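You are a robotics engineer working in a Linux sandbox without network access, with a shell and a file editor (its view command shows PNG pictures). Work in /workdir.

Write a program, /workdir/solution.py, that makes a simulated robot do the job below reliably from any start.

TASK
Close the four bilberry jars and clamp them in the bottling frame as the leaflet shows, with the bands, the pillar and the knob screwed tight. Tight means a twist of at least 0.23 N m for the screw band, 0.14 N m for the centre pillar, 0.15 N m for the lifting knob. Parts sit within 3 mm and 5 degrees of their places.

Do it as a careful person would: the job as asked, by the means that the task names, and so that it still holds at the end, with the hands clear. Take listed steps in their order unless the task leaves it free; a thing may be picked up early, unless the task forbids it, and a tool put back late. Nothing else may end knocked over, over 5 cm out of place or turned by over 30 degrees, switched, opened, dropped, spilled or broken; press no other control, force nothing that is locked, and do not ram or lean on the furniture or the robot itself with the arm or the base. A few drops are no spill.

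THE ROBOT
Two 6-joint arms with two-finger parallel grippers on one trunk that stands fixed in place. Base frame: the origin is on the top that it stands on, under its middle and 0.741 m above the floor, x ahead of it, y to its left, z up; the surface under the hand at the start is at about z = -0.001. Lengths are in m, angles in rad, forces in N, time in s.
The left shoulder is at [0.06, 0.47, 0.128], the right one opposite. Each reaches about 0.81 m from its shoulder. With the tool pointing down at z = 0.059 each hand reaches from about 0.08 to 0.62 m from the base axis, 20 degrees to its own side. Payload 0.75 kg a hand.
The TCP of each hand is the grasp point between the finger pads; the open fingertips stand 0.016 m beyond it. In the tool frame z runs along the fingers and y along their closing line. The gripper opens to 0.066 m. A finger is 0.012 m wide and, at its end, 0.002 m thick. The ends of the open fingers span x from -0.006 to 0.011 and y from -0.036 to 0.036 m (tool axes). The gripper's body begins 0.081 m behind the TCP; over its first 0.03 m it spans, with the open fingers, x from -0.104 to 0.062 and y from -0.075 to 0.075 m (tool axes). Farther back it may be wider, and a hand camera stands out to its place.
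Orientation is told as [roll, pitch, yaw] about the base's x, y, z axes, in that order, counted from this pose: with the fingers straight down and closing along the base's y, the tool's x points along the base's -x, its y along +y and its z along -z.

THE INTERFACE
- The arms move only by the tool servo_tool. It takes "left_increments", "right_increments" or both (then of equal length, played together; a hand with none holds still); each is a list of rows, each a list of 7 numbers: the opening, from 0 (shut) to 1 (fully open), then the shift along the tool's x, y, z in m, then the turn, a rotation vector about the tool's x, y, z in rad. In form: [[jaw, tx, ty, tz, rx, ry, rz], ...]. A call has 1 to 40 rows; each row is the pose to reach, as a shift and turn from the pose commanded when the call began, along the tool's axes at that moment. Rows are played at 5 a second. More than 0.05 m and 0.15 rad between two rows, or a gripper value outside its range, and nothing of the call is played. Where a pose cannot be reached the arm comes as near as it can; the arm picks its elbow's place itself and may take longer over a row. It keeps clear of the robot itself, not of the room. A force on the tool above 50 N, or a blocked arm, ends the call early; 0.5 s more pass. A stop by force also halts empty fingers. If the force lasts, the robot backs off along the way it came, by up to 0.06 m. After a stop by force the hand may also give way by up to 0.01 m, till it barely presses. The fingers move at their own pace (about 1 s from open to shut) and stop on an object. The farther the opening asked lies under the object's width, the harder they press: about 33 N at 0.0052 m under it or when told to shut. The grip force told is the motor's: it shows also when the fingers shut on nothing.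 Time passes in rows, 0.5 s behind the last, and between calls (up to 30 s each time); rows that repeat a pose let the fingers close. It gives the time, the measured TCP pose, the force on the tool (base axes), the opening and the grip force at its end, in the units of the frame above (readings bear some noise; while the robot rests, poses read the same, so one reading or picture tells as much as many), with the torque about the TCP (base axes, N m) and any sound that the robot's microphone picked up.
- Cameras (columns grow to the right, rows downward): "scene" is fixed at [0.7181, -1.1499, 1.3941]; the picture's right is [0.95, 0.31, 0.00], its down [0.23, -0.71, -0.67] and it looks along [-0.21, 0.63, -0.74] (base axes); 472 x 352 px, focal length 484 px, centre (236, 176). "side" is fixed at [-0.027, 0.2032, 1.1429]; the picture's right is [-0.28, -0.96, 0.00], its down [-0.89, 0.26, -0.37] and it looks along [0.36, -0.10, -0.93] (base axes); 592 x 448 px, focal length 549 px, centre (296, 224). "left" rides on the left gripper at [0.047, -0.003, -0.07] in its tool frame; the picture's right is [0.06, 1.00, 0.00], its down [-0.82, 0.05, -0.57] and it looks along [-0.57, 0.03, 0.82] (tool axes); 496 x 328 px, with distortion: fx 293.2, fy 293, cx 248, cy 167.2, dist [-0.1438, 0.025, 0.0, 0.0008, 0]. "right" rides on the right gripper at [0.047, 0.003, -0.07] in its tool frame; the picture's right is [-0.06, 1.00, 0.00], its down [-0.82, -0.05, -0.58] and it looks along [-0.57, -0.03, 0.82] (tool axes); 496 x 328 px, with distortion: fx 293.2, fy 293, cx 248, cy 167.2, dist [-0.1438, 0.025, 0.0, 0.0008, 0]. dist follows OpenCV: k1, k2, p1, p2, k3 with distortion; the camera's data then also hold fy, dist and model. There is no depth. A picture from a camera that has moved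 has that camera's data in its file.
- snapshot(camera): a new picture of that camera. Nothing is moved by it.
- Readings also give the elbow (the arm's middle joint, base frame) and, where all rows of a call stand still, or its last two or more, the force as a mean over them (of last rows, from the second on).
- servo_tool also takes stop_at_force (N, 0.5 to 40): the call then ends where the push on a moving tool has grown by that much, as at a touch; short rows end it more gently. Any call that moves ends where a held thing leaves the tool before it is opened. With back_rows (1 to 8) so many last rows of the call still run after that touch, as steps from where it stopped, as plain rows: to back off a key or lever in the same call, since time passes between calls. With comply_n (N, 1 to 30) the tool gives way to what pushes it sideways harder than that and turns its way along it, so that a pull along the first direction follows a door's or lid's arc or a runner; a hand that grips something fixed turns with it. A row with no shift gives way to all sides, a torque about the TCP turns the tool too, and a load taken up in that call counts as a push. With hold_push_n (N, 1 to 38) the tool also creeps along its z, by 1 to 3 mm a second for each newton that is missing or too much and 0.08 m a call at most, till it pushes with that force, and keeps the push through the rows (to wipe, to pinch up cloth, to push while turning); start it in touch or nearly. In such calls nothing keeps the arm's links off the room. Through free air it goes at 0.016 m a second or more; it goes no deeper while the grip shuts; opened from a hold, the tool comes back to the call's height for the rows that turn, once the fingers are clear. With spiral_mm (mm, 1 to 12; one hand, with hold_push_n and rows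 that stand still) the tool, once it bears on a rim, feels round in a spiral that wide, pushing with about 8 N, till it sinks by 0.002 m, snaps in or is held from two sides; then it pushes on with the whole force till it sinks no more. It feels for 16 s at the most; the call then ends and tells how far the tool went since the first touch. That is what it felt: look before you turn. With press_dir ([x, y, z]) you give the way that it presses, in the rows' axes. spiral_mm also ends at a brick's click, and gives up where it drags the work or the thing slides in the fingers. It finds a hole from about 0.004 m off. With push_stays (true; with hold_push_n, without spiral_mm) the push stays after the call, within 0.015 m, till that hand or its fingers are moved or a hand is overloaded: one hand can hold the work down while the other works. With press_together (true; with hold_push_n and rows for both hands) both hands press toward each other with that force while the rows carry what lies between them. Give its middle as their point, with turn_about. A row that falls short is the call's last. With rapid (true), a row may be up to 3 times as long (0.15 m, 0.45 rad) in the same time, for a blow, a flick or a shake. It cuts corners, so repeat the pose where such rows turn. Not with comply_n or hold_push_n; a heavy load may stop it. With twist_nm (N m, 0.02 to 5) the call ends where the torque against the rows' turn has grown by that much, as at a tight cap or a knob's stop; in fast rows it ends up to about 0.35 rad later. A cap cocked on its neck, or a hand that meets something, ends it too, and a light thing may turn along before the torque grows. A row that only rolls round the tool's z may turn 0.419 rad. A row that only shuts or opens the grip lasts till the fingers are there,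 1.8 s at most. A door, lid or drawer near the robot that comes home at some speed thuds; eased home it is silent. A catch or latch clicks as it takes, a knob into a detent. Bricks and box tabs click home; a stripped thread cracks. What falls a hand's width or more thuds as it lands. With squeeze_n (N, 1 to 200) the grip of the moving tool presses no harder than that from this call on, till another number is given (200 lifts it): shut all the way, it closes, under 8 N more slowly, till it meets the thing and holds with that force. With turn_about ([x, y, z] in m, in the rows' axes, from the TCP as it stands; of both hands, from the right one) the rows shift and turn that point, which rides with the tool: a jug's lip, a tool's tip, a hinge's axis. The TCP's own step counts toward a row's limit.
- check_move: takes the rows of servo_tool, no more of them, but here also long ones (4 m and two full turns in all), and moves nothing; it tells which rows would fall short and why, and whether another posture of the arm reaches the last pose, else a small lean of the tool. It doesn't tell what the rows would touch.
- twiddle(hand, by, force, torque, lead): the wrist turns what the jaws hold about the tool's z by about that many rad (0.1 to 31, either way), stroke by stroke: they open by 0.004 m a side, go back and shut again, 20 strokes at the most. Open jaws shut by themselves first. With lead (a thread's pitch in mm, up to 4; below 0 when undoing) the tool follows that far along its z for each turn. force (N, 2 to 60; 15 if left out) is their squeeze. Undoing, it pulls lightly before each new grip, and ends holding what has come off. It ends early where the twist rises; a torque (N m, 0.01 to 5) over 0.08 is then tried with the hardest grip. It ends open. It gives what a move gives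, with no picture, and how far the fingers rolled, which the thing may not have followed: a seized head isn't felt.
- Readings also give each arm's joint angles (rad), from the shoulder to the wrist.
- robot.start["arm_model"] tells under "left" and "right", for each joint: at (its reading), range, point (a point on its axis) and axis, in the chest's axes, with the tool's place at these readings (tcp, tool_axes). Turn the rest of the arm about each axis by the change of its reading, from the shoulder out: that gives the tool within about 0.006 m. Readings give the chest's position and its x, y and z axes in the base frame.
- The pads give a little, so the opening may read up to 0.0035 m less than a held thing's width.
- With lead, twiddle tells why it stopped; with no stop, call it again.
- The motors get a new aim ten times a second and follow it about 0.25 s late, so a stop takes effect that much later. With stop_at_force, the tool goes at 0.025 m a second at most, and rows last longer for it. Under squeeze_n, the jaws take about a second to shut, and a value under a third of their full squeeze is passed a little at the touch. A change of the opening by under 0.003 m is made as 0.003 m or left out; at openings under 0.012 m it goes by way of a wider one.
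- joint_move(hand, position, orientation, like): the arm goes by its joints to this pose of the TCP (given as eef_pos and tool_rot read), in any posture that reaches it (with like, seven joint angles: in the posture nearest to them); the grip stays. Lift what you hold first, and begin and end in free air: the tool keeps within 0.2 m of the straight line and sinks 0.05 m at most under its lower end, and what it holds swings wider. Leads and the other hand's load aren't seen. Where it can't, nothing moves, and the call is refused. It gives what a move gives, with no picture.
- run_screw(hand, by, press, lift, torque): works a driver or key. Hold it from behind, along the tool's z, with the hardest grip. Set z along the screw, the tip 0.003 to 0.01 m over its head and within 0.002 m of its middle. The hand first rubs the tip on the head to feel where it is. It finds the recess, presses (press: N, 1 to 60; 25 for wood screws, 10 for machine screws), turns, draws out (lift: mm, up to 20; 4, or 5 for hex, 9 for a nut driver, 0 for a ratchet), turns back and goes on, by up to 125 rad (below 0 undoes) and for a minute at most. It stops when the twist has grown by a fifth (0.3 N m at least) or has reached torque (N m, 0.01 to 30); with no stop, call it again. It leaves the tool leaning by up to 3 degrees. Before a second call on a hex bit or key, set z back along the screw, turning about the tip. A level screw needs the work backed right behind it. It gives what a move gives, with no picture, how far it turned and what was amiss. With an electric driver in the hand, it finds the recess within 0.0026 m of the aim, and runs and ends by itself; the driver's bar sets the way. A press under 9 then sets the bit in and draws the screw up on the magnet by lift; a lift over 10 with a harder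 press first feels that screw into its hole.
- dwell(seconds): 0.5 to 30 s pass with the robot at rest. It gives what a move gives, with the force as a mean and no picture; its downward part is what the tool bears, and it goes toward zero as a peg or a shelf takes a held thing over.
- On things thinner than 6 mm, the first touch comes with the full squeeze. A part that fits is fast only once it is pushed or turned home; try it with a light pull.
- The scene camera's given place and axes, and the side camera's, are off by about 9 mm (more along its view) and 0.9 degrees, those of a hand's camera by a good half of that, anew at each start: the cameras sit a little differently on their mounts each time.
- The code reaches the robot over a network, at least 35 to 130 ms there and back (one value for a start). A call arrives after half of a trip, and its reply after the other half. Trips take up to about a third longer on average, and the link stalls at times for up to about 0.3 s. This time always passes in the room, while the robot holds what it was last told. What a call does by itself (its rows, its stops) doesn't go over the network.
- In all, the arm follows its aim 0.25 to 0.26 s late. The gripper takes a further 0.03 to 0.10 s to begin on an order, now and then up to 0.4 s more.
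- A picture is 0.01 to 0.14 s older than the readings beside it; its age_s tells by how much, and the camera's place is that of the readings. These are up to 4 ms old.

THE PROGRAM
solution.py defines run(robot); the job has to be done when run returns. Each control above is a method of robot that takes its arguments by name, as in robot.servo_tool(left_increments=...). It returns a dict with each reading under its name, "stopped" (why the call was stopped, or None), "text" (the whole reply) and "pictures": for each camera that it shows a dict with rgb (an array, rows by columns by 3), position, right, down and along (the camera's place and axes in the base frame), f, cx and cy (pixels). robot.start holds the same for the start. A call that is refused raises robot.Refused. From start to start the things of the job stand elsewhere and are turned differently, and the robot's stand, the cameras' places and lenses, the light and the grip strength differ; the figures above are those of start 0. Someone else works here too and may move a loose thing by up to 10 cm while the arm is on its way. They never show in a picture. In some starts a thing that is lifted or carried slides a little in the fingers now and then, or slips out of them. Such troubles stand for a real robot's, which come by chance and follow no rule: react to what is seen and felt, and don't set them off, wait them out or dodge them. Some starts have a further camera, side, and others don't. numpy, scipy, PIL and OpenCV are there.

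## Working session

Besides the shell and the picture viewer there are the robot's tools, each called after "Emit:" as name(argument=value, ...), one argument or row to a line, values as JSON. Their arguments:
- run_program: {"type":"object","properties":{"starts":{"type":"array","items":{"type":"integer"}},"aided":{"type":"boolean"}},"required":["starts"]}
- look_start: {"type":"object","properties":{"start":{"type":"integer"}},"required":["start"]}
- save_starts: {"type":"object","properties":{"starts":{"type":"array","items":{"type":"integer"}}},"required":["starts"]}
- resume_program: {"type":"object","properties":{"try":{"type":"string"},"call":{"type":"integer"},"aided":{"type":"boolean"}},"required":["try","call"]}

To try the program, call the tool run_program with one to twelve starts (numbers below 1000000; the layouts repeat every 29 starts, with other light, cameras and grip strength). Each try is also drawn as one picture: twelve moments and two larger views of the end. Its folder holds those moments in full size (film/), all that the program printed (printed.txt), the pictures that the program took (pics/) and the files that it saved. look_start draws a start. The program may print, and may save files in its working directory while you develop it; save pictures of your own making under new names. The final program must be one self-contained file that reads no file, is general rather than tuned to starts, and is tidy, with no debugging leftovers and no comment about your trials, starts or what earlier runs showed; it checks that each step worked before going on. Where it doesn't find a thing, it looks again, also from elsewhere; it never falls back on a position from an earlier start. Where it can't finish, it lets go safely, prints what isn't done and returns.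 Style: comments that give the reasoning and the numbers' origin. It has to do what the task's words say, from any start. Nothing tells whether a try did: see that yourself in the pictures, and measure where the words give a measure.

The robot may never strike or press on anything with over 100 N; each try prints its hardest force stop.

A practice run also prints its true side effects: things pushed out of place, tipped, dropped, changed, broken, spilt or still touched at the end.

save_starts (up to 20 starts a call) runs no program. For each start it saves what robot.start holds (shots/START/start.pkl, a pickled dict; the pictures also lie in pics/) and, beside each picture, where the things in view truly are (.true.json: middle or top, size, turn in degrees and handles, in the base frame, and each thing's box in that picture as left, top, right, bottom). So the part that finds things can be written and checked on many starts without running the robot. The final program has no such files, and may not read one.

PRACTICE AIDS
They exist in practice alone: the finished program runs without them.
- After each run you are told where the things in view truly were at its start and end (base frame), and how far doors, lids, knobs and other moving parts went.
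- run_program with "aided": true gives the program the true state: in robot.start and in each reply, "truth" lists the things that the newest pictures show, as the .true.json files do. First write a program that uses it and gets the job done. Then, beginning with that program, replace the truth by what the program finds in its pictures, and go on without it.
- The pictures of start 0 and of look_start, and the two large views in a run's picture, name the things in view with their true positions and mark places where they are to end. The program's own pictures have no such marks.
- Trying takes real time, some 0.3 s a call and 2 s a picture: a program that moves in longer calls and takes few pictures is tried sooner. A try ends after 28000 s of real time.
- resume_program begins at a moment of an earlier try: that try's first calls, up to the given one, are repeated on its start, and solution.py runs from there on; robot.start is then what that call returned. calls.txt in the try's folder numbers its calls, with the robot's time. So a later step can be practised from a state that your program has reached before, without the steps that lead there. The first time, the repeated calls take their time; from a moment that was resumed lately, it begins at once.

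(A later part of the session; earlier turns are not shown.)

```bash
cd /workdir && cat src/i_job.py src/j_run.py x/full.py x/r.py x/dev.py
```

```text
# ----------------------------------------------------------------------------------------
# Handling one part
# ----------------------------------------------------------------------------------------


def approach(arm, tcp, axes):
    """Level to above a pose, then down to it."""
    over = arm.within_reach(np.array([*tcp[:2], arm.tcp[2]]), axes), axes
    if arm.go(between((arm.tcp, arm.axes), over, 0.025, 0.13) + between(over, (tcp, axes), 0.012, 0.13)):
        arm.fix_command()
        arm.line(tcp, axes, 0.012)


def tilted_back(arm, point, axes, drop):
    """The axes that turn into the given ones while the shoulder lowers a point by `drop`."""
    motion = arm.motion_at(point)[:, 1]
    return rotation(motion[3:] * drop / motion[2]) @ axes


def level_axes(arm, axes, seat, rise):
    """The planned axes, corrected for how the part sits in the fingers, as far as reach allows."""
    for share in (1, 0.5, 0):
        level = rotation(share * (arm.grip is not CRADLE) * np.cross(axes @ arm.held.axes[:, 2], UP)) @ axes
        if seat.shape is JAR:
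            level = about_z(wrap(yaw_of(seat.axes) - yaw_of(level @ arm.held.axes), np.pi / 2)) @ level
        if arm.reaches(seat.top + rise * UP - level @ arm.held.top, level):
            break
    return level


def set_down(arm, axes, seat, fit):
    """Centres the held part over its seat and lowers it till it rests. Tells how much too high."""
    foot, aim = arm.held.foot, seat.foot
    axes, hook = level_axes(arm, axes, seat, fit.entry + 0.01), np.zeros(3)
    if fit is FITS[RING]:
        # The ring's free side goes first, low and a little too far, and is drawn back against the neck.
        axes, hook = rotation(0.05 * ahead_of(axes)) @ axes, -0.0015 * axes[:, 1] * [1, 1, 0]
    rest = max(fit.thread, fit.ledge + ((foot - FINGER[1:3]) @ axes[2]).max())
    entry = max(fit.entry, rest)
    inside = max(entry - 0.006, rest)

    def height():
        log('  pose', (arm.tool.at(foot) - aim) @ about_z(yaw_of(axes)) * 1e3, 'tilt', ((arm.axes @ arm.held.axes)[:2, 2] * 1e3).round(), 'F', arm.force.round(), 'w', arm.width)
        return arm.tool.at(foot)[2] - aim[2]

    def sink(level, passed, radii):
        """Lowers the part toward a level, and stirs it while it rests on a rim above `passed`."""
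        for radius in (0, *radii):
            if radius:
                log('  STIR', radius)
                arm.stir(foot, aim, radius, 16, True)
            arm.lower(foot, aim[2] + level, 0.005 if level == rest else 0.001)
            if height() < passed:
                return True
        return False

    start = tilted_back(arm, foot, axes, 0.01)
    approach(arm, aim + hook + (entry + 0.014) * UP - start @ foot, start)
    arm.creep(foot, aim + hook + (entry + 0.009) * UP, start)
    arm.centre(foot, aim + hook + entry * UP, 0.0005 if fit.entry else 0.005)
    if sink(inside, max(entry - 0.0025, inside + 0.002), (0.004, 0.006, 0.008) if fit.entry else ()) and inside > rest:
        if inside > rest + 0.004:
            arm.creep(foot, np.array([*arm.tool.at(foot)[:2], aim[2] + rest + 0.003]), axes, 0.01)
        sink(rest, rest + 0.0035, (0.003, 0.005))
    if hook.any():
        shake = np.outer([0, 1, -1, 0.5, 0], MM * ahead_of(axes))
        arm.sway(foot, np.linspace(0, aim - 0.8 * hook - arm.tool.at(foot), 5) + shake, True)
    return height() - rest


def let_go(arm):
    """Opens the fingers a little, draws them up clear and backs off to where the camera sees the part."""
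    grip, arm.held = arm.grip, None
    arm.poise()
    arm.set_fingers(OPEN if grip is CRADLE else min(arm.width + (0.012 if grip.y else 0.008), OPEN))
    clear = arm.tcp + (grip.touch + grip.beyond + 0.012) * UP
    arm.line(arm.within_reach(clear, arm.axes), arm.axes, 0.012)
    arm.grip, arm.opening = None, OPEN
    back = clear + 0.015 * UP - 0.025 * ahead_of(arm.axes) + grip.y * arm.axes[:, 1]
    arm.line(arm.within_reach(back, arm.axes), arm.axes)


def tighten(arm, torque):
    """Turns on in small steps with the hardest grip, well past a torque or till the pads slip.
    Tells whether the torque was passed; the wrist's own friction adds up to 0.06 N m to the reading."""
    arm.set_fingers(0, 200)
    goal, end, most = 1.4 * torque + 0.06, arm.angles[5] + 0.25, 0.0
    for _ in range(25):
        # The wrist gives by about a tenth of a rad for each N m.
        stopped = arm.roll(np.clip(0.1 * (goal + 0.02 - arm.twist), 0.008, 0.03), 0.01)
        most = max(most, arm.twist)
        log('    tight R %.3f tq %.2f' % (arm.angles[5], arm.twist), arm.force.round(), arm.width)
        if stopped or most > goal or arm.angles[5] > end:
            break
    return most > 1.1 * torque + 0.06


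def grip_anew(arm, axes, top, first_roll):
    """Opens, rolls the wrist back and shuts again on a part that stands on its thread."""
    grip, point = arm.grip, np.array([0, 0, TIP - arm.grip.beyond])
    # The grip has drawn the hand onto the part's axis, so that is where it stays.
    middle = np.array([*arm.tool.at(point)[:2], top - grip.touch])
    for _ in range(3):
        arm.poise()
        arm.set_fingers(min(grip.width + 0.012, OPEN))
        if not arm.command_known:
            arm.fix_command()
        if norm((middle - arm.tool.at(point)) * [1, 1, 0.6]) > 0.0025 or norm(arm.axes[:, 2] - axes[:, 2]) > 0.03:
            arm.creep(point, middle, rotation(np.cross(arm.axes[:, 2], axes[:, 2])) @ arm.axes, 0.01)
            arm.centre(point, middle, MM)
        # Sixths of a turn bring the pads back on the pillar's flats.
        arm.roll(-np.pi / 3 * max((arm.angles[5] - first_roll) // (np.pi / 3), 0), 0.4)
        arm.lower(point, middle[2])
        arm.set_fingers(0, grip.squeeze)
        if abs(arm.width - grip.width) < 0.004:
            return True
        log('  REGRIP', arm.width)
        middle[2] -= 0.002
    return False


def screw(arm, axes, seat, rolls):
    """Screws down the part that the hand has set on its thread, stroke by stroke between two
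    rolls of the wrist. It has to come tight at the thread's end, neither before nor never."""
    fit, held, turned = FITS[seat.shape], arm.held, 0.0
    whole = 2 * np.pi * fit.thread / fit.pitch
    arm.held = None  # whatever happens now, it must not be carried off
    for _ in range(80):
        begin = arm.angles[5]
        arm.poise(sinking=True)
        stopped = arm.roll(max(rolls[1] - begin, 0), 0.1, fit.pitch, twist_nm=0.12)
        if stopped and turned + arm.angles[5] - begin < 0.6 * whole:
            # It binds early, as when cocked; turned back a little, it finds its thread.
            log('  BINDS')
            arm.roll(max(rolls[0] - arm.angles[5], -0.8), 0.1, fit.pitch)
        elif stopped and tighten(arm, fit.torque):
            log('  SCREWED', seat.shape.name, turned + arm.angles[5] - begin, arm.twist, (arm.tcp[2] - TIP + arm.grip.beyond + arm.grip.touch - seat.top[2]) * 1e3)
            return
        turned += arm.angles[5] - begin
        log('  stroke %.2f R %.2f' % (turned, arm.angles[5]), (arm.tool.at([0, 0, TIP - arm.grip.beyond]) + arm.grip.touch * UP - seat.top) * 1e3, (arm.axes[:2, 2] * 1e3).round(), arm.force.round(), arm.width, state(seat))
        if turned > 2 * whole + 4 * np.pi:
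            arm.held = held
            raise Trouble(f"the {seat.shape.name} does not take its thread")
        if not grip_anew(arm, axes, seat.top[2] + fit.thread * max(1 - turned / whole, 0), rolls[0]):
            break
    raise Stuck(f"the {seat.shape.name} could not be screwed home")


# ----------------------------------------------------------------------------------------
# The job
# ----------------------------------------------------------------------------------------

# Poses as Arm.polar_pose takes them. The first looks sweep the table; the last five go round
# the frame with the wrist turned ever farther, which tells the joints' offsets apart.
PARKED = (0.0, 0.2, 0.3, -0.1)
SWEEP = [(inward, 0.2, 0.3, -0.15) for inward in (-0.7, -0.2, 0.3, 0.8, 1.3, 1.85)]
ROUND = [(1.15, 0.38, 0.26, 0, 1.0), (1.0, 0.42, 0.26, 0, 0.2), (0.9, 0.42, 0.26, 0.1, -0.6),
         (0.9, 0.42, 0.26, 0, -1.4), (1.0, 0.42, 0.24, -0.1, -2.3)]


class Job:
    def __init__(self, robot):
        self.robot = robot
        self.arms = [Arm(robot, "left"), Arm(robot, "right")]
        self.scene = Scene(self.arms)
        self.busy = self.arms[1]  # the arm that is not parked
        self.frame_lost = False

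    def look(self, arm):
        return View(arm, self.robot.snapshot(camera=arm.name)["pictures"][arm.name])

    def check_hold(self, arm):
        """Fingers that have lost a part either meet or do not press."""
        if arm.held and arm.grip is not CRADLE and (arm.width < 0.0015 or arm.pinch < 3):
            part, arm.held = arm.tool.outside(arm.held), None
            raise self.scene.lose(part, "slipped out of the fingers")

    def travel(self, arm, tcp, axes):
        """A long way. Only one arm is ever over the work; the other is parked first."""
        if self.busy not in (arm, None):
            self.park()
        self.busy = arm
        # Not every stop has a cause: a soft ring counts as having left the tool whenever it yields.
        for _ in range(4):
            if not arm.command_known and arm.tcp[2] > 0.05:
                arm.fix_command()
            mapped = self.scene.room is not None
            stopped = arm.go(route(self.scene, arm, tcp, axes) if mapped else arm.arc((arm.tcp, arm.axes), (tcp, axes)))
            self.check_hold(arm)
            if not stopped:
                return
            if norm(arm.tcp - arm.within_reach(tcp, axes)) < 0.015:
                arm.fix_command()
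                return
            if "robot's body" in stopped and gap_to_trunk(arm.tcp) < 0.15:
                arm.line(arm.tcp + [0, np.copysign(0.02, arm.tcp[1]), 0], arm.axes)
        raise Trouble(f"the {arm.name} arm did not get through: {stopped}")

    def park(self):
        if self.busy:
            self.travel(self.busy, *self.busy.polar_pose(*PARKED))
        self.busy = None

    def tour(self, arm, poses):
        views = []
        for pose in poses:
            self.travel(arm, *pose)
            views.append(self.look(arm))
        arm.table_tint = arm.table_tint or table_tint(views)
        return views

    def sweep(self, arm):
        return self.tour(arm, [arm.polar_pose(*pose) for pose in SWEEP + ROUND])

    def look_round(self, place):
        """Views of a place and of some 15 cm round it, from three sides."""
        arm, turns = min(self.arms, key=lambda arm: norm(place - arm.links.shoulder)), np.linspace(-2.4, 2.4, 17)
        axes = tool_axes(arm.bearing_to(place) + turns)
        tcp = cruising(self.scene, arm, place * [1, 1, 0] - 0.11 * ahead_of(axes), axes)
        costs = crowding(self.scene, tcp, axes) + 100 * ~arm.reaches(tcp, axes) + turns**2 / 2
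        chosen = []
        for _ in range(3):
            chosen.append(costs.argmin())
            costs += 5 * (abs(turns - turns[chosen[-1]]) < 0.8)
        return self.tour(arm, [(tcp[k], axes[k]) for k in sorted(chosen)])

    def survey(self):
        views = []
        for arm in self.arms:
            own = self.sweep(arm)
            if not self.scene.calibrate(own):
                raise Stuck("the bottling frame was not found")
            views += own
        self.scene.adjust(views)
        self.scene.take_stock(views)
        if closer := [view for shape in PARTS for view in self.follow_hints(shape)]:
            self.scene.map_room(views + closer)

    def search(self, shape):
        """Looks for missing parts: closely at the likely places, then over the whole table anew."""
        scene = self.scene
        for anew in (False, True):
            if anew and scene.missing(shape):
                scene.find(shape, [view for arm in self.arms for view in self.sweep(arm)])
            self.follow_hints(shape)

    def follow_hints(self, shape):
        views = []
        for place in self.scene.hints[shape][:4]:
            if self.scene.missing(shape):
                log('SEARCH', shape.name, False, place * 1e3)
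                views += self.look_round(place)
                self.scene.find(shape, views[-3:])
        self.scene.hints[shape] = []
        return views

    def find_frame(self):
        """Looks for the frame from three sides, in case that it has been moved."""
        found = [self.scene.follow_frame(view) or self.scene.follow_frame(view, shift=0.04)
                 for view in self.look_round(self.scene.frame.top)]
        self.frame_lost = not any(found)

    def locate(self, arm, part, axes, shift, turn):
        """Measures a loose part anew, and returns the tool's axes, squared with its flats if it has any."""
        seen = sight_loose(self.look(arm), part, shift, turn, self.scene.tall([part]))
        show('take', seen)
        if not is_there(seen):
            raise self.scene.lose(part, "is not where it was")
        change = rotation_vector(seen.thing.axes @ part.axes.T)
        part.become(seen.thing)
        if norm(change) > 0.15:
            raise Trouble(f"the {part.shape.name} needs another grip")
        return about_z(change[2]) @ axes

    def take(self, part, leg):
        scene, arm, grip, axes = self.scene, leg.arm, leg.grip, leg.take
        log('=====', part.shape.name, arm.name, 'lean', tilt_of(axes), 'cost', leg.cost, part.top * 1e3, leg.target.top * 1e3)
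        self.travel(arm, first_look(scene, part, grip, axes), axes)
        axes = self.locate(arm, part, axes, 0.005, 0.2)
        arm.grip, arm.opening = grip, grip.gape
        approach(arm, grip_place(part, grip, axes) + (grip.touch + grip.beyond + 0.012) * UP, axes)
        axes = self.locate(arm, part, axes, 0.002, 0.05)
        aim = grip_place(part, grip, axes) + axes @ PADS
        arm.creep(PADS, aim + 0.007 * UP, tilted_back(arm, PADS, axes, 0.007))
        arm.centre(PADS, aim, 0.0008)
        arm.lower(PADS, aim[2], 0.005 * (part.shape is RING))
        arm.poise()
        arm.set_fingers(grip.width if grip is CRADLE else 0, grip.squeeze)
        log('  shut', (arm.tool.at(PADS) - aim) @ axes * 1e3, arm.force.round(), arm.width, arm.pinch)
        if abs(arm.width - grip.width) > 0.003 or (grip is CRADLE and arm.pinch > 5):
            raise Trouble(f"the fingers did not close properly on the {part.shape.name}")
        top = aim + axes @ [grip.x - PADS[0], 0, -grip.beyond] + grip.touch * UP
        arm.held = arm.tool.inside(Thing(part.shape, top, about_z(yaw_of(arm.axes) + np.pi / 2)))
        arm.held.top[1] = grip.y
        scene.loose.remove(part)
        scene.hints[part.shape].append(part.top)
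        # The first rows are short, so that a ring slides gently off its peg.
        arm.go([(arm.within_reach(arm.tcp + rise * MM * UP, axes), arm.axes) for rise in (1, 3, 6, 9, 12, 18, 26, 36, 50)])
        self.check_hold(arm)
        if abs(arm.width - grip.width) > 0.004:
            arm.lower(PADS, aim[2])
            arm.held = None
            raise scene.lose(part, "slid in the fingers")

    def sight_held(self, view):
        """Measures how the part sits in the fingers; it may have slid or swung about their closing line."""
        arm, part = view.arm, view.arm.tool.outside(view.arm.held)
        flat = part.shape in (RING, DISC)
        swing = 0.01 if part.shape is KNOB else 0.04  # its few, soft edges cannot tell a lean
        spread = np.array([0.002, 0.0005, 0.003, 0.08, 0.12, 0] if flat else [0.002, 0.0005, 0.002, 0.005, swing, 0.005])
        slide = np.eye(6)[2] * arm.grip.touch / 4
        seen = Sighting(view, part, spread, axes=view.tool)
        slid = Sighting(view, part.moved(-slide), 3 * spread + slide / 2, axes=view.tool)
        seen = slid if slid.support > seen.support + 0.08 else seen
        show('held', seen)
        if not is_there(seen, 0.42 if part.shape is KNOB else 0.55):
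            raise Trouble(f"the {part.shape.name} does not show in the fingers")
        arm.held = arm.tool.inside(seen.thing)
        return seen.thing

    def sight_stack(self, view, stack, others=()):
        """Measures the frame and the uppermost part of a stack anew."""
        missed = self.scene.follow_frame(view, others) is False and not self.scene.follow_frame(view, others, 0.008)
        if len(stack) > 1:
            guess = self.scene.seat(stack, stack[-1].shape)
            guess.shape = MOUTH if guess.shape is JAR else guess.shape
            seen = Sighting(view, guess, standing(MM), others)
            show('target', seen)
            if seen.support > 0.5 and seen.seen > 0.5:
                stack[-1].become(seen.thing)
                return
        if missed:
            self.frame_lost = True
            raise Trouble("the bottling frame is not where it was")

    def lay(self, leg):
        """Lays the held part on the table and returns it."""
        arm, spot = leg.arm, leg.target
        self.travel(arm, grip_place(spot, leg.grip, leg.put) + 0.04 * UP, leg.put)
        set_down(arm, leg.put, spot, Fit())
        spot.axes = about_z(yaw_of(arm.axes @ arm.held.axes))
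        self.scene.loose.append(spot)
        if arm.grip is CRADLE:
            self.shed_ring(arm, spot)
        let_go(arm)
        return spot

    def shed_ring(self, arm, ring):
        """A cradled ring may stay wedged on one finger, 1 cm up; a light squeeze springs it free."""
        arm.poise()
        for squeeze in (0.04, 0.037, 0.034, 0.03):
            arm.set_fingers(OPEN)
            seen = Sighting(self.look(arm), ring, [0.005, 0.005, 0.005, 0.02, 0.02, 0])
            show('shed', seen)
            if seen.support > 0.5 and seen.thing.top[2] < ring.top[2] + 0.005:
                ring.top[:2] = seen.thing.top[:2]
                return
            log('  WEDGED')
            arm.set_fingers(squeeze)

    def put(self, leg, stack):
        """Sets the held part on its stack, screws it tight if it has a thread, and checks it."""
        scene, arm, shape = self.scene, leg.arm, leg.target.shape
        self.travel(arm, lookout(scene, leg.target, leg.grip, leg.put), leg.put)
        view = self.look(arm)
        part = self.sight_held(view)
        if shape is not PLATE:
            self.sight_stack(view, stack, [part] * (shape is not RING))
        seat, fit = scene.seat(stack, shape), FITS[shape]
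        excess = set_down(arm, leg.put, seat, fit)
        self.check_hold(arm)
        if excess > 0.005:
            raise Trouble(f"the {shape.name} does not go in")
        if fit.thread:
            screw(arm, leg.put, seat, stroke_range(scene, arm, stack, tilt_of(leg.put)))
        if shape is PILLAR:
            seat.axes = about_z(yaw_of(arm.axes) + np.pi / 2)
        let_go(arm)
        log('  ex %.1f' % (excess * 1e3))
        # A part that came tight at its thread's end is home; the others are looked at.
        stack.append(seat if fit.thread else self.inspect(arm, stack, shape))
        log('  PUT', shape.name, state(seat))

    def inspect(self, arm, stack, shape):
        """Returns the part on its seat if it shows there, home and level; in doubt it looks twice."""
        for second in (False, True):
            if second:
                arm.line(arm.within_reach(arm.tcp + 0.02 * UP - 0.04 * ahead_of(arm.axes), arm.axes), arm.axes)
            view = self.look(arm)
            self.scene.follow_frame(view, [self.scene.seat(stack, shape)])
            seat = self.scene.seat(stack, shape)
            seen = Sighting(view, seat, [0.0015, 0.0015, 0.002, 0.04, 0.04, 0.02], self.scene.tall(stack))
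            show('set', seen)
            log('  RESULT', shape.name, (seen.thing.top - seat.top) * 1e3, 'tilt %.1f' % np.degrees(tilt_of(seen.thing.axes)), 'sup %.2f' % seen.support, state(seat))
            off = seen.thing.top - seat.top
            if is_there(seen) and not seen.thing.askew and norm(off[:2]) < 0.0035 and off[2] < 0.003:
                return seat
        if not is_there(seen):
            raise self.scene.lose(seat, "is not on its seat")
        self.scene.loose.append(seen.thing)
        raise Trouble(f"the {shape.name} sits askew")

    def fit(self, part, stack):
        scene, seat = self.scene, self.scene.seat(stack, part.shape)
        for _ in range(2):
            if not (leg := detour(scene, self.arms, part, seat)):
                break
            self.take(part, leg)
            part = self.lay(leg)
        leg = best_leg(scene, self.arms, part, GRIPS[part.shape], seat)
        if leg.cost == np.inf:
            raise Trouble(f"the {part.shape.name} or its place is out of reach")
        if part.shape is PLATE:  # in the hand it hides the frame, so that is measured now
            self.travel(leg.arm, lookout(scene, seat, leg.grip, leg.put), leg.put)
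            self.sight_stack(self.look(leg.arm), stack)
        self.take(part, leg)
        self.put(leg, stack)

    def free_hand(self):
        """Lays on the table what a hand still carries, or else just opens it and draws it back."""
        arm = self.busy
        try:
            if arm and arm.held:
                self.scene.lose(self.lay(way_to_table(self.scene, arm)), "was laid down")
        except Trouble:
            if arm.held:
                raise
        if arm and arm.grip:
            let_go(arm)

    def assemble(self, shape):
        """Fits all parts of one kind. After a trouble it starts over from what it then sees."""
        scene, troubles = self.scene, 0
        while scene.waiting(shape):
            try:
                if self.frame_lost:
                    self.find_frame()
                if scene.hints[shape] or not scene.lying(shape):
                    self.search(shape)
                if not scene.lying(shape):
                    raise Stuck(f"a {shape.name} was not found")
                self.fit(*next_pair(scene, self.arms, shape))
            except Trouble as trouble:
                log('TROUBLE', trouble)
                troubles += 1
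                if troubles > 15:
                    raise
                self.free_hand()
            save(self)




def run(robot):
    job, failures = Job(robot), (Trouble, Stuck, robot.Refused)
    try:
        job.survey()
        for shape in PARTS:
            job.assemble(shape)
    except failures as failure:
        lacking = [f"{len(stacks)} x {shape.name}" for shape in PARTS if (stacks := job.scene.waiting(shape))]
        print(f"Not done, because {failure}. Still to be fitted: {', '.join(lacking)}.")
    try:
        job.free_hand()
        job.park()
    except failures as failure:
        print(f"The hands are not clear, because {failure}.")
def work(job,first=False,upto=None):
    try:
        if first: job.survey(); save(job)
        for shape in PARTS:
            job.assemble(shape)
            if shape is upto: break
        log('DONE')
    except Exception as e:
        log('FATAL',_tb.format_exc())
    try: job.free_hand(); job.park()
    except Exception as e: log('FATAL2',_tb.format_exc())
def run(robot): work(Job(Rec(robot)),True)
# ---- dev logging ----
import pickle as _pk, os as _os, traceback as _tb
np.set_printoptions(precision=2,suppress=True,linewidth=200)
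_LOG=open('log.txt','w'); _R=[None]; _N=[0]
def log(*a):
    print('%3d'%(_R[0].n if _R[0] else 0),*['%.4g'%x if isinstance(x,(float,np.floating)) else x for x in a],file=_LOG); _LOG.flush()
def show(txt,s):
    _os.makedirs('seen',exist_ok=True); v=s.view; t=s.thing; _N[0]+=1
    log('SEE',_N[0],txt,t.shape.name,'sup %.2f seen %.2f'%(s.support,s.seen),'d',(t.top-s.guess.top)@v.tool*1e3,rotation_vector(t.axes@s.guess.axes.T)@v.tool*1e3)
    P=v.project(t.at(s.points)); ok=np.ones(len(P),bool)
    if hasattr(s,'planes') and len(s.planes)==len(P): ok=(abs(s.equations(t,1)[0])<.9)&(s.clear>.25)
    im=cv2.resize(np.clip(v.image[...,::-1],0,255).astype('u1'),None,fx=2,fy=2,interpolation=cv2.INTER_CUBIC)
    for p,o in zip(P,ok): cv2.circle(im,tuple(int(x) for x in np.round(16*(2*p+.5))),20,(0,255,0) if o else (0,0,255),-1,cv2.LINE_AA,4)
    cv2.imwrite('seen/%03d.jpg'%_N[0],im[::-1,::-1])
    with open('seen/all.pkl','ab') as f: _pk.dump(dict(i=_N[0],call=_R[0].n,txt=txt,arm=v.arm.name,errors=v.arm.errors,angles=v.angles,read_pose=v.read_pose,width=v.width,shape=t.shape.name,top=t.top,axes=t.axes,gtop=s.guess.top,gaxes=s.guess.axes,support=s.support,seen=s.seen,others=[(o.shape.name,o.top,o.axes) for o in s.others]),f)
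def truth(txt='',near=None,r=.03):
    for t in _R[0].last.get('truth') or []:
        if near is None or norm(np.array(t['centre'][:2])-near[:2])<r: log('   TRUE',txt,t['name'],t['centre'],t['foot_top_z'],'yaw',t['yaw'],'tilt',t['tilt'],t['size'])
class Rec:
    def __init__(s,robot):
        s._r=robot; s.start=robot.start; s.Refused=robot.Refused; s.f=open('calls.pkl','wb'); s.n=0; s.last=robot.start; _pk.dump(('start',{},robot.start),s.f); _R[0]=s
    def __getattr__(s,k):
        def f(**kw):
            s.n+=1
            try: r=getattr(s._r,k)(**kw)
            except s.Refused as e:
                _pk.dump((k,kw,{'refused':str(e)}),s.f); s.f.flush(); log('REFUSED',k,e); raise
            _pk.dump((k,kw,r),s.f); s.f.flush(); s.last=r
            ex=[l for l in r['text'].split('\n') if not l.startswith(('left_','right_','chest','time','taken','truth')) and 'joints allow' not in l and 'stops so far' not in l]
            if ex or r['stopped']: log('   [%s]'%k,' '.join(ex).replace('; the commanded pose is now the measured one',''),'| STOP' if r['stopped'] else '')
            return r
        return f
_SHAPES={s.name:s for s in (FRAME,JAR,RING,DISC,BAND,PILLAR,PLATE,KNOB,RACK,SPOT,*ARM_BASE,TRUNK_FOOT)}
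class _P(_pk.Pickler):
    def persistent_id(s,o):
        if isinstance(o,Rec): return 'robot'
        if isinstance(o,Shape): return o.name
        if isinstance(o,type) and globals().get(o.__name__) is o: return 'class '+o.__name__
class _U(_pk.Unpickler):
    def persistent_load(s,p): return _R[0] if p=='robot' else globals()[p[6:]] if p.startswith('class ') else _SHAPES[p]
def save(job):
    with open('job%d.pkl'%_R[0].n,'wb') as f: _P(f).dump(job)
    log('SAVED')
def restore(robot,run,call):
    Rec(robot).n=call
    return _U(open('/workdir/runs/%s/job%d.pkl'%(run,call),'rb')).load()
def resume(robot,*states):
    Rec(robot); best=None
    for run,call in states:
        job=_U(open('/workdir/runs/%s/job%d.pkl'%(run,call),'rb')).load()
        d=sum(norm(a.angles-a.links.angles(robot.start[a.name+'_joint angles'])) for a in job.arms)
        if not best or d<best[0]: best=(d,job,run,call)
    _R[0].n=best[3]; log('RESUMED',best[2],best[0]); return best[1],best[2]
def true(name,near):
    T=[t for t in _R[0].last.get('truth') or [] if t['name']==name]
    return min(T,key=lambda t:norm(np.array(t['centre'])-near)) if T else dict(centre=[0,0,0],tilt=-1,yaw=0,foot_top_z=[0,0])
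def in_hand(txt,a,sh):
    t=true(sh.name,a.tcp); log('   HAND',txt,(np.array(t['centre'])-a.tcp)@a.axes*1e3,'tilt',t['tilt'],'lean %.0f'%np.degrees(np.arccos(np.clip(-a.axes[2,2],-1,1))),'w',a.width,a.grip)
JARS=[('011_start0',111),('011_start1',109),('011_start26',113)]
def state(T):
    n='bilberry jar' if T.shape is JAR else T.shape.name; t=true(n,T.top); f=true('bottling frame',T.top); b=true('bilberry jar',T.top) if T.shape in (RING,DISC,BAND) else dict(centre=T.top,foot_top_z=f['foot_top_z'][:1]*2) if T.shape is JAR else dict(centre=f['centre'],foot_top_z=f['foot_top_z'][:1]*2)
    d=(np.array(t['centre'])-b['centre'])[:2]*1e3
    return '| TRUE '+('off %.0f top %.0f tilt %d'%(norm(d),(t['foot_top_z'][1]-b['foot_top_z'][1])*1e3,t['tilt']) if norm(d)<40 else '?')+' fr %d %s'%(f['yaw'],(np.array(f['centre'][:2])*1e3).round())
def midway(robot,run,saved,call,name):
    Rec(robot).n=call; job=_U(open('/workdir/runs/%s/job%d.pkl'%(run,saved),'rb')).load(); log('RESUMED')
    for a in job.arms: a.read(robot.start); a.command,a.command_known=a.read_pose,False
    job.busy=job.arms[name=='right']; return job,job.busy
def which(robot):
    for s in range(40):
        d=_pk.load(open('/workdir/shots/%d/start.pkl'%s,'rb'))
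        if all(norm(np.array(d[k])-robot.start[k])<.002 for k in('left_eef_pos','right_eef_pos')): return s
def overtighten(arm,torque,_t=tighten):
    if not _t(arm,torque): return False
    for by,n in ((-.01,22),(.015,45)):
        T=[]
        for i in range(n):
            arm.roll(by,.01); T.append('%.3f:%.2f'%(arm.angles[5],arm.twist))
        log('OVER',arm.pinch,' '.join(T))
    return True
```

```bash
cd /workdir && cat src/g_scene.py src/h_plan.py
```

```text
PARTS = {JAR: 4, RING: 4, DISC: 4, BAND: 4, PILLAR: 1, PLATE: 1, KNOB: 1}  # in the leaflet's order
# How a part sits: its top over the frame's top; how far above home it meets its mate, and the
# fingertips meet a ledge; its thread's length and pitch (all felt with the hand); the task's torque.
Fit = namedtuple("Fit", "top entry ledge thread pitch torque", defaults=[0] * 6)
FITS = {JAR: Fit(0.056, 0.025), RING: Fit(0.057, 0.003, 0.003), DISC: Fit(0.062, 0.007, 0.0075),
        BAND: Fit(0.064, 0.018, 0, 0.006, 0.003, 0.23), PILLAR: Fit(0.0635, 0.0125, 0, 0.0037, 0.00125, 0.14),
        PLATE: Fit(0.087, 0.032), KNOB: Fit(0.112, 0.011, 0, 0.0075, 0.00125, 0.15)}
PEG_TOP = 0.0275  # of a ring on its peg, over the table


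def standing(shift, turn=0.0, rise=MM):
    """The spread of a guess for a thing that stands upright."""
    return np.array([shift, shift, rise, 0, 0, turn])


def sight_loose(view, guess, shift, turn, others):
    """Fits a loose part. A ring may also lie askew, on the edge of its peg or of the rack;
    seen nearly edge on, though, any reddish line would pass for it."""
    seen = Sighting(view, guess, standing(shift, turn * bool(guess.shape.sides)), others)
    if guess.shape is RING and seen.support < 0.8:
        askew = Sighting(view, guess, [shift, shift, 0.004, 0.2, 0.2, 0], others)
        facing = askew.thing.axes[:, 2] @ unit(view.eye - askew.thing.top)
        if askew.support > seen.support + 0.15 and facing > 0.4 and tilt_of(askew.thing.axes) < 0.7:
            return askew
    return seen


def coloured_share(seen, like=None):
    """How much of a part's top shows its own colour, or that of another kind."""
    inner, outer, depth = FACES[seen.thing.shape]
    outline = circle((inner + outer) / 2)[0]
    points = seen.thing.at(np.column_stack([outline, np.full(len(outline), -depth)]) * MM)
    shown, colour = seen.view.shows(points, seen.others), seen.view.colours.like[like or seen.thing.shape]
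    return sample(colour, seen.view.project(points)[None])[0] @ shown / max(shown.sum(), 1)


def is_there(seen, enough=0.55):
    """Whether a sighting shows its part: by most of its edges, or by some and its colour."""
    # A bare ring on a jar has a disc's outline, but the glass would veil the rubber and the berries.
    if seen.thing.shape is DISC and coloured_share(seen, JAR) + coloured_share(seen, RING) > 0.15:
        return False
    return seen.support >= enough or (seen.support > 0.3 and coloured_share(seen) > 0.4)


class Scene:
    """What is known of the table: the frame, the parts and the room that is free."""

    def __init__(self, arms):
        self.calibration = Calibration(arms)
        self.frame, self.loose, self.rack = None, [], []
        self.robot_parts = [Thing(shape, [*arm.links.shoulder[:2], shape.height]) for arm in arms for shape in ARM_BASE]
        self.robot_parts.append(Thing(TRUNK_FOOT, TRUNK_FOOT.height * UP))
        self.stacks = [[] for _ in range(5)]  # what stands in each pocket and on the frame's middle, from below
        self.hints = {shape: [] for shape in PARTS}  # places that are worth a closer look
        self.top = self.room = None  # maps: the table's top, and the distance to what else stands on it

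    @property
    def table(self):
        return self.calibration.table

    def things(self, but=()):
        groups = [[self.frame], self.loose, self.rack, self.robot_parts, *self.stacks]
        return [thing for group in groups for thing in group if thing not in but]

    def lying(self, shape):
        return [thing for thing in self.loose if thing.shape is shape]

    def waiting(self, shape):
        """The stacks that still lack a part of this kind."""
        stacks = self.stacks[:4] if PARTS[shape] == 4 else self.stacks[4:]
        return [stack for stack in stacks if all(thing.shape is not shape for thing in stack)]

    def missing(self, shape):
        return len(self.waiting(shape)) - len(self.lying(shape))

    def seat(self, stack, shape):
        return Thing(shape, [*stack[-1].top[:2], stack[0].top[2] + FITS[shape].top], about_z(yaw_of(stack[-1].axes)))

    def lose(self, part, how):
        """Forgets a part but for the place to begin looking, and makes the Trouble to raise."""
        self.loose = [thing for thing in self.loose if thing is not part]
        self.hints[part.shape].insert(0, part.top)
        return Trouble(f"the {part.shape.name} {how}")

    def tall(self, but=()):
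        return [thing for thing in self.things(but) if thing.shape in (JAR, PILLAR)]

    def calibrate(self, views):
        """Calibrates one arm on its fingers and on the frame. Tells whether that was found."""
        calibration = self.calibration
        for view in views[1::4]:
            calibration.add_fingers(view)
        self.adjust(views)
        # An uncalibrated camera is up to 6 degrees off, and so some 4 cm at the frame.
        spread = [0.012, 0.012, 0.015, 0.035, 0.035, 0.5]
        for guess, _ in candidates(FRAME, self.table + FRAME.height, views, 3):
            deck = guess.at(FRAME.edges(UP)[0])
            for view in sorted(views, key=lambda view: -view.shows(deck).mean())[:4]:
                first = Sighting(view, guess, spread)
                if first.support > 0.7 and first.seen > 0.5:
                    self.take_frame(first.thing, views)
                    return True
        return False

    def take_frame(self, seen, views):
        if not self.frame:
            self.frame = Thing(FRAME, [*seen.top[:2], self.table + FRAME.height], about_z(yaw_of(seen.axes)))
        # Both arms have to call the same side of the square its front.
        turn = yaw_of(self.frame.axes) - yaw_of(seen.axes)
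        guess = Thing(FRAME, seen.top, about_z(turn - wrap(turn, np.pi / 2) + yaw_of(seen.axes)))
        left = list(views)
        for spread in ([0.015] * 3 + [0.035] * 3, [0.004] * 3 + [0.01] * 3):
            for sighting in [Sighting(view, guess, spread) for view in left]:
                if sighting.support > 0.7 and sighting.seen > 0.3:
                    self.calibration.evidence.append((sighting, self.frame))
                    left.remove(sighting.view)
            self.adjust(views)
            guess = self.frame

    def follow_frame(self, view, others=(), shift=0.002):
        """Takes the frame, and all on it, to be where this view shows it.
        Tells whether it was found; None if too little of its place is in sight to tell."""
        level = Thing(FRAME, [*self.frame.top[:2], self.table + FRAME.height], about_z(yaw_of(self.frame.axes)))
        if shift > 0.002:
            level = Sighting(view, level, standing(shift, 8 * shift), others).thing
        load = [level.outside(self.frame.inside(thing)) for stack in self.stacks for thing in stack[1:]]
        sighting = Sighting(view, level, [0.002, 0.002, 0.001, 0.003, 0.003, 0.01], [*load, *self.loose, *others])
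        show('frame', sighting)
        if sighting.seen < 0.1:
            return None
        if sighting.support < 0.6:
            return False
        for thing in sum(self.stacks, []):
            thing.become(sighting.thing.outside(self.frame.inside(thing)))
        self.frame.become(sighting.thing)
        return True

    def adjust(self, views):
        self.calibration.solve()
        for view in views:
            view.update()

    def confirm(self, guess, views):
        """Fits a guess in the nearest views. Returns its merit, the thing and the good sightings."""
        others, turns = self.tall(), bool(guess.shape.sides)
        near = sorted((view for view in views if view.shows(guess.top, others)),
                      key=lambda view: norm(view.eye - guess.top))[:5]
        rough = [sight_loose(view, guess, 0.004, 0.5, others) for view in near[:3]]
        best = max(rough, key=lambda sighting: sighting.support * min(sighting.seen, 0.8), default=None)
        if not best or best.support < 0.55:
            return 0.0, guess, []
        thing = best.thing
        if not thing.askew:
            thing = Thing(guess.shape, [*thing.top[:2], guess.top[2]], about_z(yaw_of(thing.axes)))
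        sightings = [Sighting(view, thing, standing(0.002, 0.06 * turns), others) for view in near]
        # A drawing or a lid at another height shows at another place in each view.
        merits = [s.support * ramp(norm(s.thing.top - thing.top) / norm(s.view.eye - thing.top), 0.025, 0.012)
                  for s in sightings]
        seen = np.array([s.seen for s in sightings])
        return merits @ seen / (seen.sum() + 0.15), thing, [s for s, m in zip(sightings, merits) if m * s.seen > 0.45]

    def find(self, shape, views):
        """Adds the likeliest of the parts of a kind that are missing; returns their sightings."""
        lost = self.hints[shape] if self.stacks[0] else []
        guesses = [(seat, 0.2) for seat in [self.seat(stack, shape) for stack in self.waiting(shape) if stack]
                   if any(seat.gap(place) < 0.03 for place in lost)]
        grounds = [(shape.height, self.top)] + [(PEG_TOP, self.top)] * (shape is RING)
        if lost and shape in (RING, DISC, BAND, KNOB):
            grounds += [(FRAME.height + shape.height, self.frame.gap(GRID) < 0)]
        for height, where in grounds:
            guesses += candidates(shape, self.table + height, views, 12, where, where is self.top)
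        found = [(*self.confirm(guess, views), colour) for guess, colour in guesses if colour > 0.15 and self.vacant(guess)]
        evidence = []
        for merit, thing, sightings, colour in sorted(found, key=lambda entry: -entry[0] - 0.3 * entry[3]):
            if self.missing(shape) and self.vacant(thing):
                if merit > 0.3: log('  found', shape.name, merit, colour, thing.top * 1e3)
                if merit > 0.55 and any(coloured_share(seen) > 0.3 for seen in sightings) and is_there(sightings[0], 0):
                    self.loose.append(thing)
                    evidence += [(sighting, thing) for sighting in sightings]
                elif merit or self.frame.gap(thing.top) > 0:
                    self.hints[shape].append(thing.top)
        return evidence

    def take_stock(self, views):
        """Finds all parts, which refines the calibration once more, and maps the room."""
        self.top = table_top(bare_table(self.table, views))
        for shape in PARTS:
            self.calibration.evidence += self.find(shape, views)
            self.adjust(views)
        self.calibration.evidence = []
        for stack, (x, y) in zip(self.stacks, POCKETS + [(0, 0)]):
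            stack.append(Thing(SPOT, self.frame.at([x * MM, y * MM, 0]), self.frame.axes))
        self.rack = [Thing(RACK, [*ring.top[:2], self.table + RACK.height]) for ring in self.lying(RING)]
        self.map_room(views)

    def vacant(self, guess):
        """Whether a part could be there: beside or on top of all known things."""
        return all(thing.gap(guess.top) > 0.005 or (thing not in self.loose and thing.top[2] < guess.top[2] - 0.0005)
                   for thing in self.things(but=self.rack))

    def map_room(self, views):
        """Maps the distance to whatever else stands there: all that is neither table nor a part."""
        table, other = bare_table(self.table, views), np.zeros(GRID.shape[:2], bool)
        points = GRID + self.table * UP
        for view in views:
            strange = view.shows(points) & ~table
            strange[strange] = ~np.any([thing.hides(points[strange], view.eye, 0.01) for thing in self.things()], 0)
            other |= strange
        for thing in self.things():
            table |= thing.gap(points) < 0
        other = ndimage.binary_opening(other & ~table, iterations=2)
        # What no view shows goes with whichever of the two lies nearer.
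        taken = ndimage.distance_transform_edt(~other) < ndimage.distance_transform_edt(~table)
        self.room = (ndimage.distance_transform_edt(~taken) - ndimage.distance_transform_edt(taken)) * CELL


# ----------------------------------------------------------------------------------------
# Planning grips and ways
# ----------------------------------------------------------------------------------------

# How deep under a part's top the pads touch it, how far the fingertips reach beyond that, its
# width there, the squeeze, where its axis lies in the tool's x and y, how wide the fingers gape.
Grip = namedtuple("Grip", "touch beyond width squeeze x y gape", defaults=(0.0, 0.0, OPEN))
GRIPS = {JAR: Grip(0.044, 0, 0.052, 30, 0.002), RING: Grip(0.002, 0.002, 0.004, 15, 0.003, -0.0213, 0.016),
         DISC: Grip(0.0025, 0.003, 0.045, 15, 0.003), BAND: Grip(0.008, 0.005, 0.052, 20),
         PILLAR: Grip(0.008, 0.008, 0.022, 30), PLATE: Grip(0.008, 0.007, 0.0295, 33, 0.002),
         KNOB: Grip(0.007, 0.005, 0.038, 20)}
# A ring on its peg can only be taken across. A squeeze would fold it, so it is cradled: with the
# fingertips on the rack's board it lies just above the pads, which stand out by a millimetre.
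CRADLE = Grip(0.002, 0.013, 0.0448, 200, 0.003, 0, 0.053)
PADS = np.array([0.003, 0, TIP])  # midway between the fingertips, in the tool frame
# Points on the open hand: the fingers' tips, middles and roots, the camera, and the underside of
# the body, which is a cross of the fingers' rail and a long block.
HAND = np.array([(x, side * y, z) for side in (1, -1) for xs, y, z in
                 [((-6, 11), 36, 16), ((-14, 15), 49, -15), ((-22, 22), 62, -48), ((47, 60), 20, -68),
                  ((-30, 0, 30), 75, -81), ((-35, 35), 50, -81), (range(-118, 63, 30), 24, -81)] for x in xs]) * MM
CRUISE = 0.21  # the TCP's height on long ways: a carried jar then clears the others by 4 cm
YAWS = np.arange(24) * np.pi / 12
LEANS = np.array([-0.4, -0.3, -0.2, -0.1, 0, 0.05, 0.1, 0.2, 0.3, 0.4, 0.5, 0.6, 0.7, 0.8])
DETOUR = 8  # what a second grip is reckoned to cost, where a lean of 0.3 rad costs 1

Leg = namedtuple("Leg", "cost arm grip take put target")  # take and put are the tool's axes


def grip_place(part, grip, axes):
    """The TCP's place for gripping a part with these tool axes."""
    normal = part.axes[:, 2]
    across = unit(axes[..., 1] - np.multiply.outer(axes[..., 1] @ normal / normal[2], UP))
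    return part.top - grip.touch * normal - grip.y * across - axes @ [grip.x, 0, TIP - grip.beyond]


def first_look(scene, part, grip, axes):
    """Where the TCP halts before a loose part: above the jars, and back along the camera's line
    of sight to the fingertips, which lies 0.47 rad off the tool's axis."""
    tcp = grip_place(part, grip._replace(y=0), axes)
    rise = np.maximum(scene.table + 0.135 - tcp[..., 2:], 0.05)
    return tcp + rise * UP - np.minimum(rise * np.tan(0.47 + lean_of(axes))[..., None], 0.08) * ahead_of(axes)


def cruising(scene, arm, tcp, axes):
    """The place over a pose from which a long way starts, with the elbow well bent."""
    return arm.within_reach(tcp + np.maximum(scene.table + CRUISE - tcp[..., 2:], 0) * UP, axes, 0.55)


def tucked(arm, tcp, radius):
    """The place drawn in to a radius from the shoulder."""
    offset = (tcp - arm.links.shoulder) * [1, 1, 0]
    return tcp - unit(offset) * np.maximum(norm(offset) - radius, 0)[..., None]


def lookout(scene, seat, grip, axes):
    """Where the TCP halts before a seat: the camera sees past the held part, which clears the jars."""
    back = {JAR: 0.07, RING: 0.005, DISC: 0.07, PLATE: 0.03}.get(seat.shape, 0.1) + 0.06 * lean_of(axes)
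    rise = max(scene.table + 0.12 - seat.foot[2], FITS[seat.shape].entry + 0.025)
    beside = grip._replace(y=-grip.y / 2)
    return grip_place(seat, beside, axes) + rise * UP - ahead_of(axes) * back[..., None]


def crowding(scene, tcp, axes, but=(), hand=HAND):
    """A cost for each pose that grows as the hand comes nearer than 25 mm to anything."""
    points = tcp[..., None, :] + hand @ np.swapaxes(axes, -1, -2)
    cells = np.moveaxis((points - GRID[0, 0])[..., :2] / CELL, -1, 0)
    # The leaflet's stand, the one tall thing near the work, leans back by a quarter.
    gaps = [ndimage.map_coordinates(scene.room, cells, order=1, mode="nearest") + 0.25 * points[..., 2],
            gap_to_trunk(points) - 0.012]
    gaps += [np.maximum(thing.gap(points), points[..., 2] - thing.top[2] - thing.shape.above)
             for thing in scene.things(but) if thing.gap(tcp).min() < 0.15]
    return ((np.clip(0.025 - np.min(gaps, -1), 0, 0.04) / 0.012) ** 4).sum(0)


def grip_costs(scene, arm, part, grip, axes):
    """How awkward it is to hold a part at its place with each of these axes, and to lift it."""
    tcp, seated = grip_place(part, grip, axes), scene.frame.gap(part.top) < 0
    raised = tcp + (0.01 + seated * FITS[part.shape].entry) * UP
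    lifted = raised + 0.04 * UP
    halt = arm.within_reach((lookout if seated else first_look)(scene, part, grip, axes), axes)
    places = np.array([tcp, halt, cruising(scene, arm, tcp, axes), cruising(scene, arm, halt, axes)])
    possible = arm.reaches(places, axes).all(0) & (norm(arm.within_reach(raised, axes) - raised) < 1e-6)
    if part.top[0] < 0.06:  # from behind the post, the only way out is toward the shoulder
        places = np.array([*places, *(tucked(arm, places[2], radius) for radius in (0.58, 0.52, 0.46, 0.4))])
    angles = arm.angles_for(tcp, axes)
    but = [thing for thing in scene.things() if thing.gap(part.top) < 0]
    # A nearly straight elbow makes the height unsteady, by up to 3 mm.
    cost = (crowding(scene, places, axes, but).max(0) + norm(arm.within_reach(lifted, axes, 0.5) - lifted) / 0.01
            + (lean_of(axes) / (0.07 if grip is CRADLE else 0.3)) ** 2 + (lean_of(axes) < -0.01)
            + (angles[..., 3] / 0.4) ** 2 + (angles[..., 5] / 2.2) ** 2 + (0.7 / np.maximum(angles[..., 2], 0.1)) ** 4)
    if part.askew:  # a wall is taken where it is highest, anything else where it is level
        cost += ((axes[..., :2, 1] @ unit(part.axes[:2, 2]) - np.sign(grip.y)) / 0.2) ** 2
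    if seated and FITS[part.shape].thread:  # the wrist's roll does the screwing, so its axis should stand plumb
        cost += (tilt_of(axes) / 0.02) ** 2
    return np.where(possible, cost, np.inf)


def grip_axes(part, by_flats=True):
    """The tool axes to choose from, by lean and yaw. What has flat sides is taken by two of them."""
    sides = part.shape.sides if by_flats else 0
    yaws = yaw_of(part.axes) + np.pi / 2 + np.arange(sides) * 2 * np.pi / sides if sides else YAWS
    return tool_axes(yaws, LEANS[:, None])


def best_legs(scene, arms, parts, grip, targets):
    """The easiest way to carry each part to each target. It stays level, so the tool keeps its lean."""
    def options(things, by_flats):
        choices = [grip_axes(thing, by_flats) for thing in things]
        return [(thing, axes, np.array([grip_costs(scene, arm, thing, grip, axes) for arm in arms]))
                for thing, axes in zip(things, choices)]

    legs = []
    for (_, takes, take_costs), (target, puts, put_costs) in itertools.product(
            options(parts, True), options(targets, parts[0].shape is JAR)):
        costs = take_costs[..., :, None] + put_costs[..., None, :]
        arm, lean, take, put = np.unravel_index(costs.argmin(), costs.shape)
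        legs.append(Leg(costs.min(), arms[arm], grip, takes[lean, take], puts[lean, put], target))
    return legs


def best_leg(scene, arms, part, grip, target):
    return best_legs(scene, arms, [part], grip, [target])[0]


def free_spots(scene, part):
    """Places on the bare table, between a part and the frame, where it could be laid down."""
    points = GRID[::6, ::6] + (scene.table + part.shape.height) * UP
    gaps = np.min([scene.room[::6, ::6]] + [thing.gap(points) for thing in scene.things([part])], 0)
    points = points[gaps > min(part.shape.width / 2 + 0.022, gaps.max() - MM)]
    nearest = np.argsort(norm((points - (2 * scene.frame.top + part.top) / 3) * [0.6, 1, 0]))[:50]
    return [Thing(part.shape, point) for point in points[nearest]]


def next_pair(scene, arms, shape):
    """Which part goes to which stack next, so that all of its kind go most easily.

    The hardest jar goes first, while the frame is still open; of the others the easiest does.
    What lies loose on the frame is in the way, and so goes before all.
    """
    parts, stacks = scene.lying(shape), scene.waiting(shape)
    parts = [part for part in parts if scene.frame.gap(part.top) < 0] or parts
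    legs = best_legs(scene, arms, parts, GRIPS[shape], [scene.seat(stack, shape) for stack in stacks])
    costs = np.minimum([leg.cost for leg in legs], 100).reshape(len(parts), -1)
    pairs = sorted(zip(*linear_sum_assignment(costs)), key=lambda pair: costs[pair], reverse=shape is JAR)
    return parts[pairs[0][0]], stacks[pairs[0][1]]


def detour(scene, arms, part, seat):
    """A leg to a handier place on the table, for a part that lies badly; or None.

    A ring goes on its jar only by its wall and from the bare table, for that grip is exact.
    """
    grip = GRIPS[part.shape]
    grips, direct = [grip], np.inf
    if part.askew:
        grips = [grip, grip._replace(y=-grip.y)]
    elif part.shape is RING and abs(part.top[2] - scene.table - PEG_TOP) < 0.006:
        grips = [CRADLE]
    else:
        direct = best_leg(scene, arms, part, grip, seat).cost
    if direct < DETOUR:
        return None
    spots = free_spots(scene, part)
    legs = [leg for first in dict.fromkeys(grips) for leg in best_legs(scene, arms, [part], first, spots)]
    # If no place is handy, one nearer to the seat will do for now.
    costs = [0.5 * leg.cost + min(onward.cost, 60 + 100 * norm(leg.target.top - seat.top))
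             for leg, onward in zip(legs, itertools.cycle(best_legs(scene, arms, spots, grip, [seat])))]
    return legs[np.argmin(costs)] if min(costs) + DETOUR < direct else None


def way_to_table(scene, arm):
    """A leg that rids a hand of the part that it holds."""
    puts, legs = tool_axes(YAWS, lean_of(arm.held.axes.T)), []
    for spot in free_spots(scene, arm.tool.outside(arm.held)):
        costs = grip_costs(scene, arm, spot, arm.grip, puts)
        spot.axes = about_z(YAWS[costs.argmin()])
        legs.append(Leg(costs.min(), arm, arm.grip, None, puts[costs.argmin()], spot))
    return min(legs, key=lambda leg: leg.cost)


def stroke_range(scene, arm, stack, lean):
    """The wrist's rolls, round the present one, through which the hand can turn without a touch."""
    # A leaning hand cants the part by the lean times the angle turned; 0.03 rad is harmless.
    steps = np.arange(0, max(0.03 / max(lean, 0.005), 0.6), 0.05)
    hand, ends = HAND.copy(), []
    hand[HAND[:, 2] > -0.05, 1] -= np.sign(HAND[HAND[:, 2] > -0.05, 1]) * max(OPEN - arm.width - 0.012, 0) / 2
    for turns in (-steps, steps):
        rolls, axes = arm.angles[5] + turns, arm.axes @ about_z(turns)
        crowded = crowding(scene, arm.tcp, axes, stack, hand)
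        free = (crowded < crowded[0] + 2) & (rolls > arm.links.low[5] + 0.1) & (rolls < arm.links.high[5] - 0.45)
        ends.append(rolls[max(np.cumprod(free).sum() - 1, 0)])
    return min(ends[0], ends[1] - 1.1), ends[1]


def route(scene, arm, tcp, axes):
    """Up, round the shoulder and down. Where something is in the way, the hand keeps nearer to
    the shoulder, or does its turning on the spot: first, last, or in the open."""
    def cost(way):
        places, tools = (np.array(column) for column in zip(*way))
        return crowding(scene, places, tools, hand=hand).max() + 100 * (~arm.reaches(places, tools)).any()

    tcp, hand, ways = arm.within_reach(tcp, axes), HAND, []
    if arm.held and arm.held.shape is PLATE:
        hand = np.vstack([HAND, arm.held.at(PLATE.edges(UP)[0][::4])])
    first, last = (cruising(scene, arm, arm.tcp, arm.axes), arm.axes), (cruising(scene, arm, tcp, axes), axes)
    in_the_open = arm.polar_pose(1.0, 0.3, scene.table + CRUISE)[0]
    for radius, turning in itertools.product((1, 0.42, 0.32, 0.22), range(4)):
        leave, arrive = ((tucked(arm, place, radius), tool) for place, tool in (first, last))
        spots = [[], [leave[0]], [arrive[0]], [in_the_open]][turning]
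        stops = [first, leave, *((spot, pose[1]) for spot in spots for pose in (first, last)), arrive, last]
        way = [(arm.within_reach(*pose, 0.55), pose[1]) for pair in itertools.pairwise(stops) for pose in arm.arc(*pair)]
        ways.append((cost(way), way))
        if ways[-1][0] < cost([first, last]) + 1:
            break
    way = min(ways, key=lambda entry: entry[0] + 0.02 * len(entry[1]))[1]
    return between((arm.tcp, arm.axes), first, 0.025, 1) + way + between(last, (tcp, axes), 0.025, 1)
```

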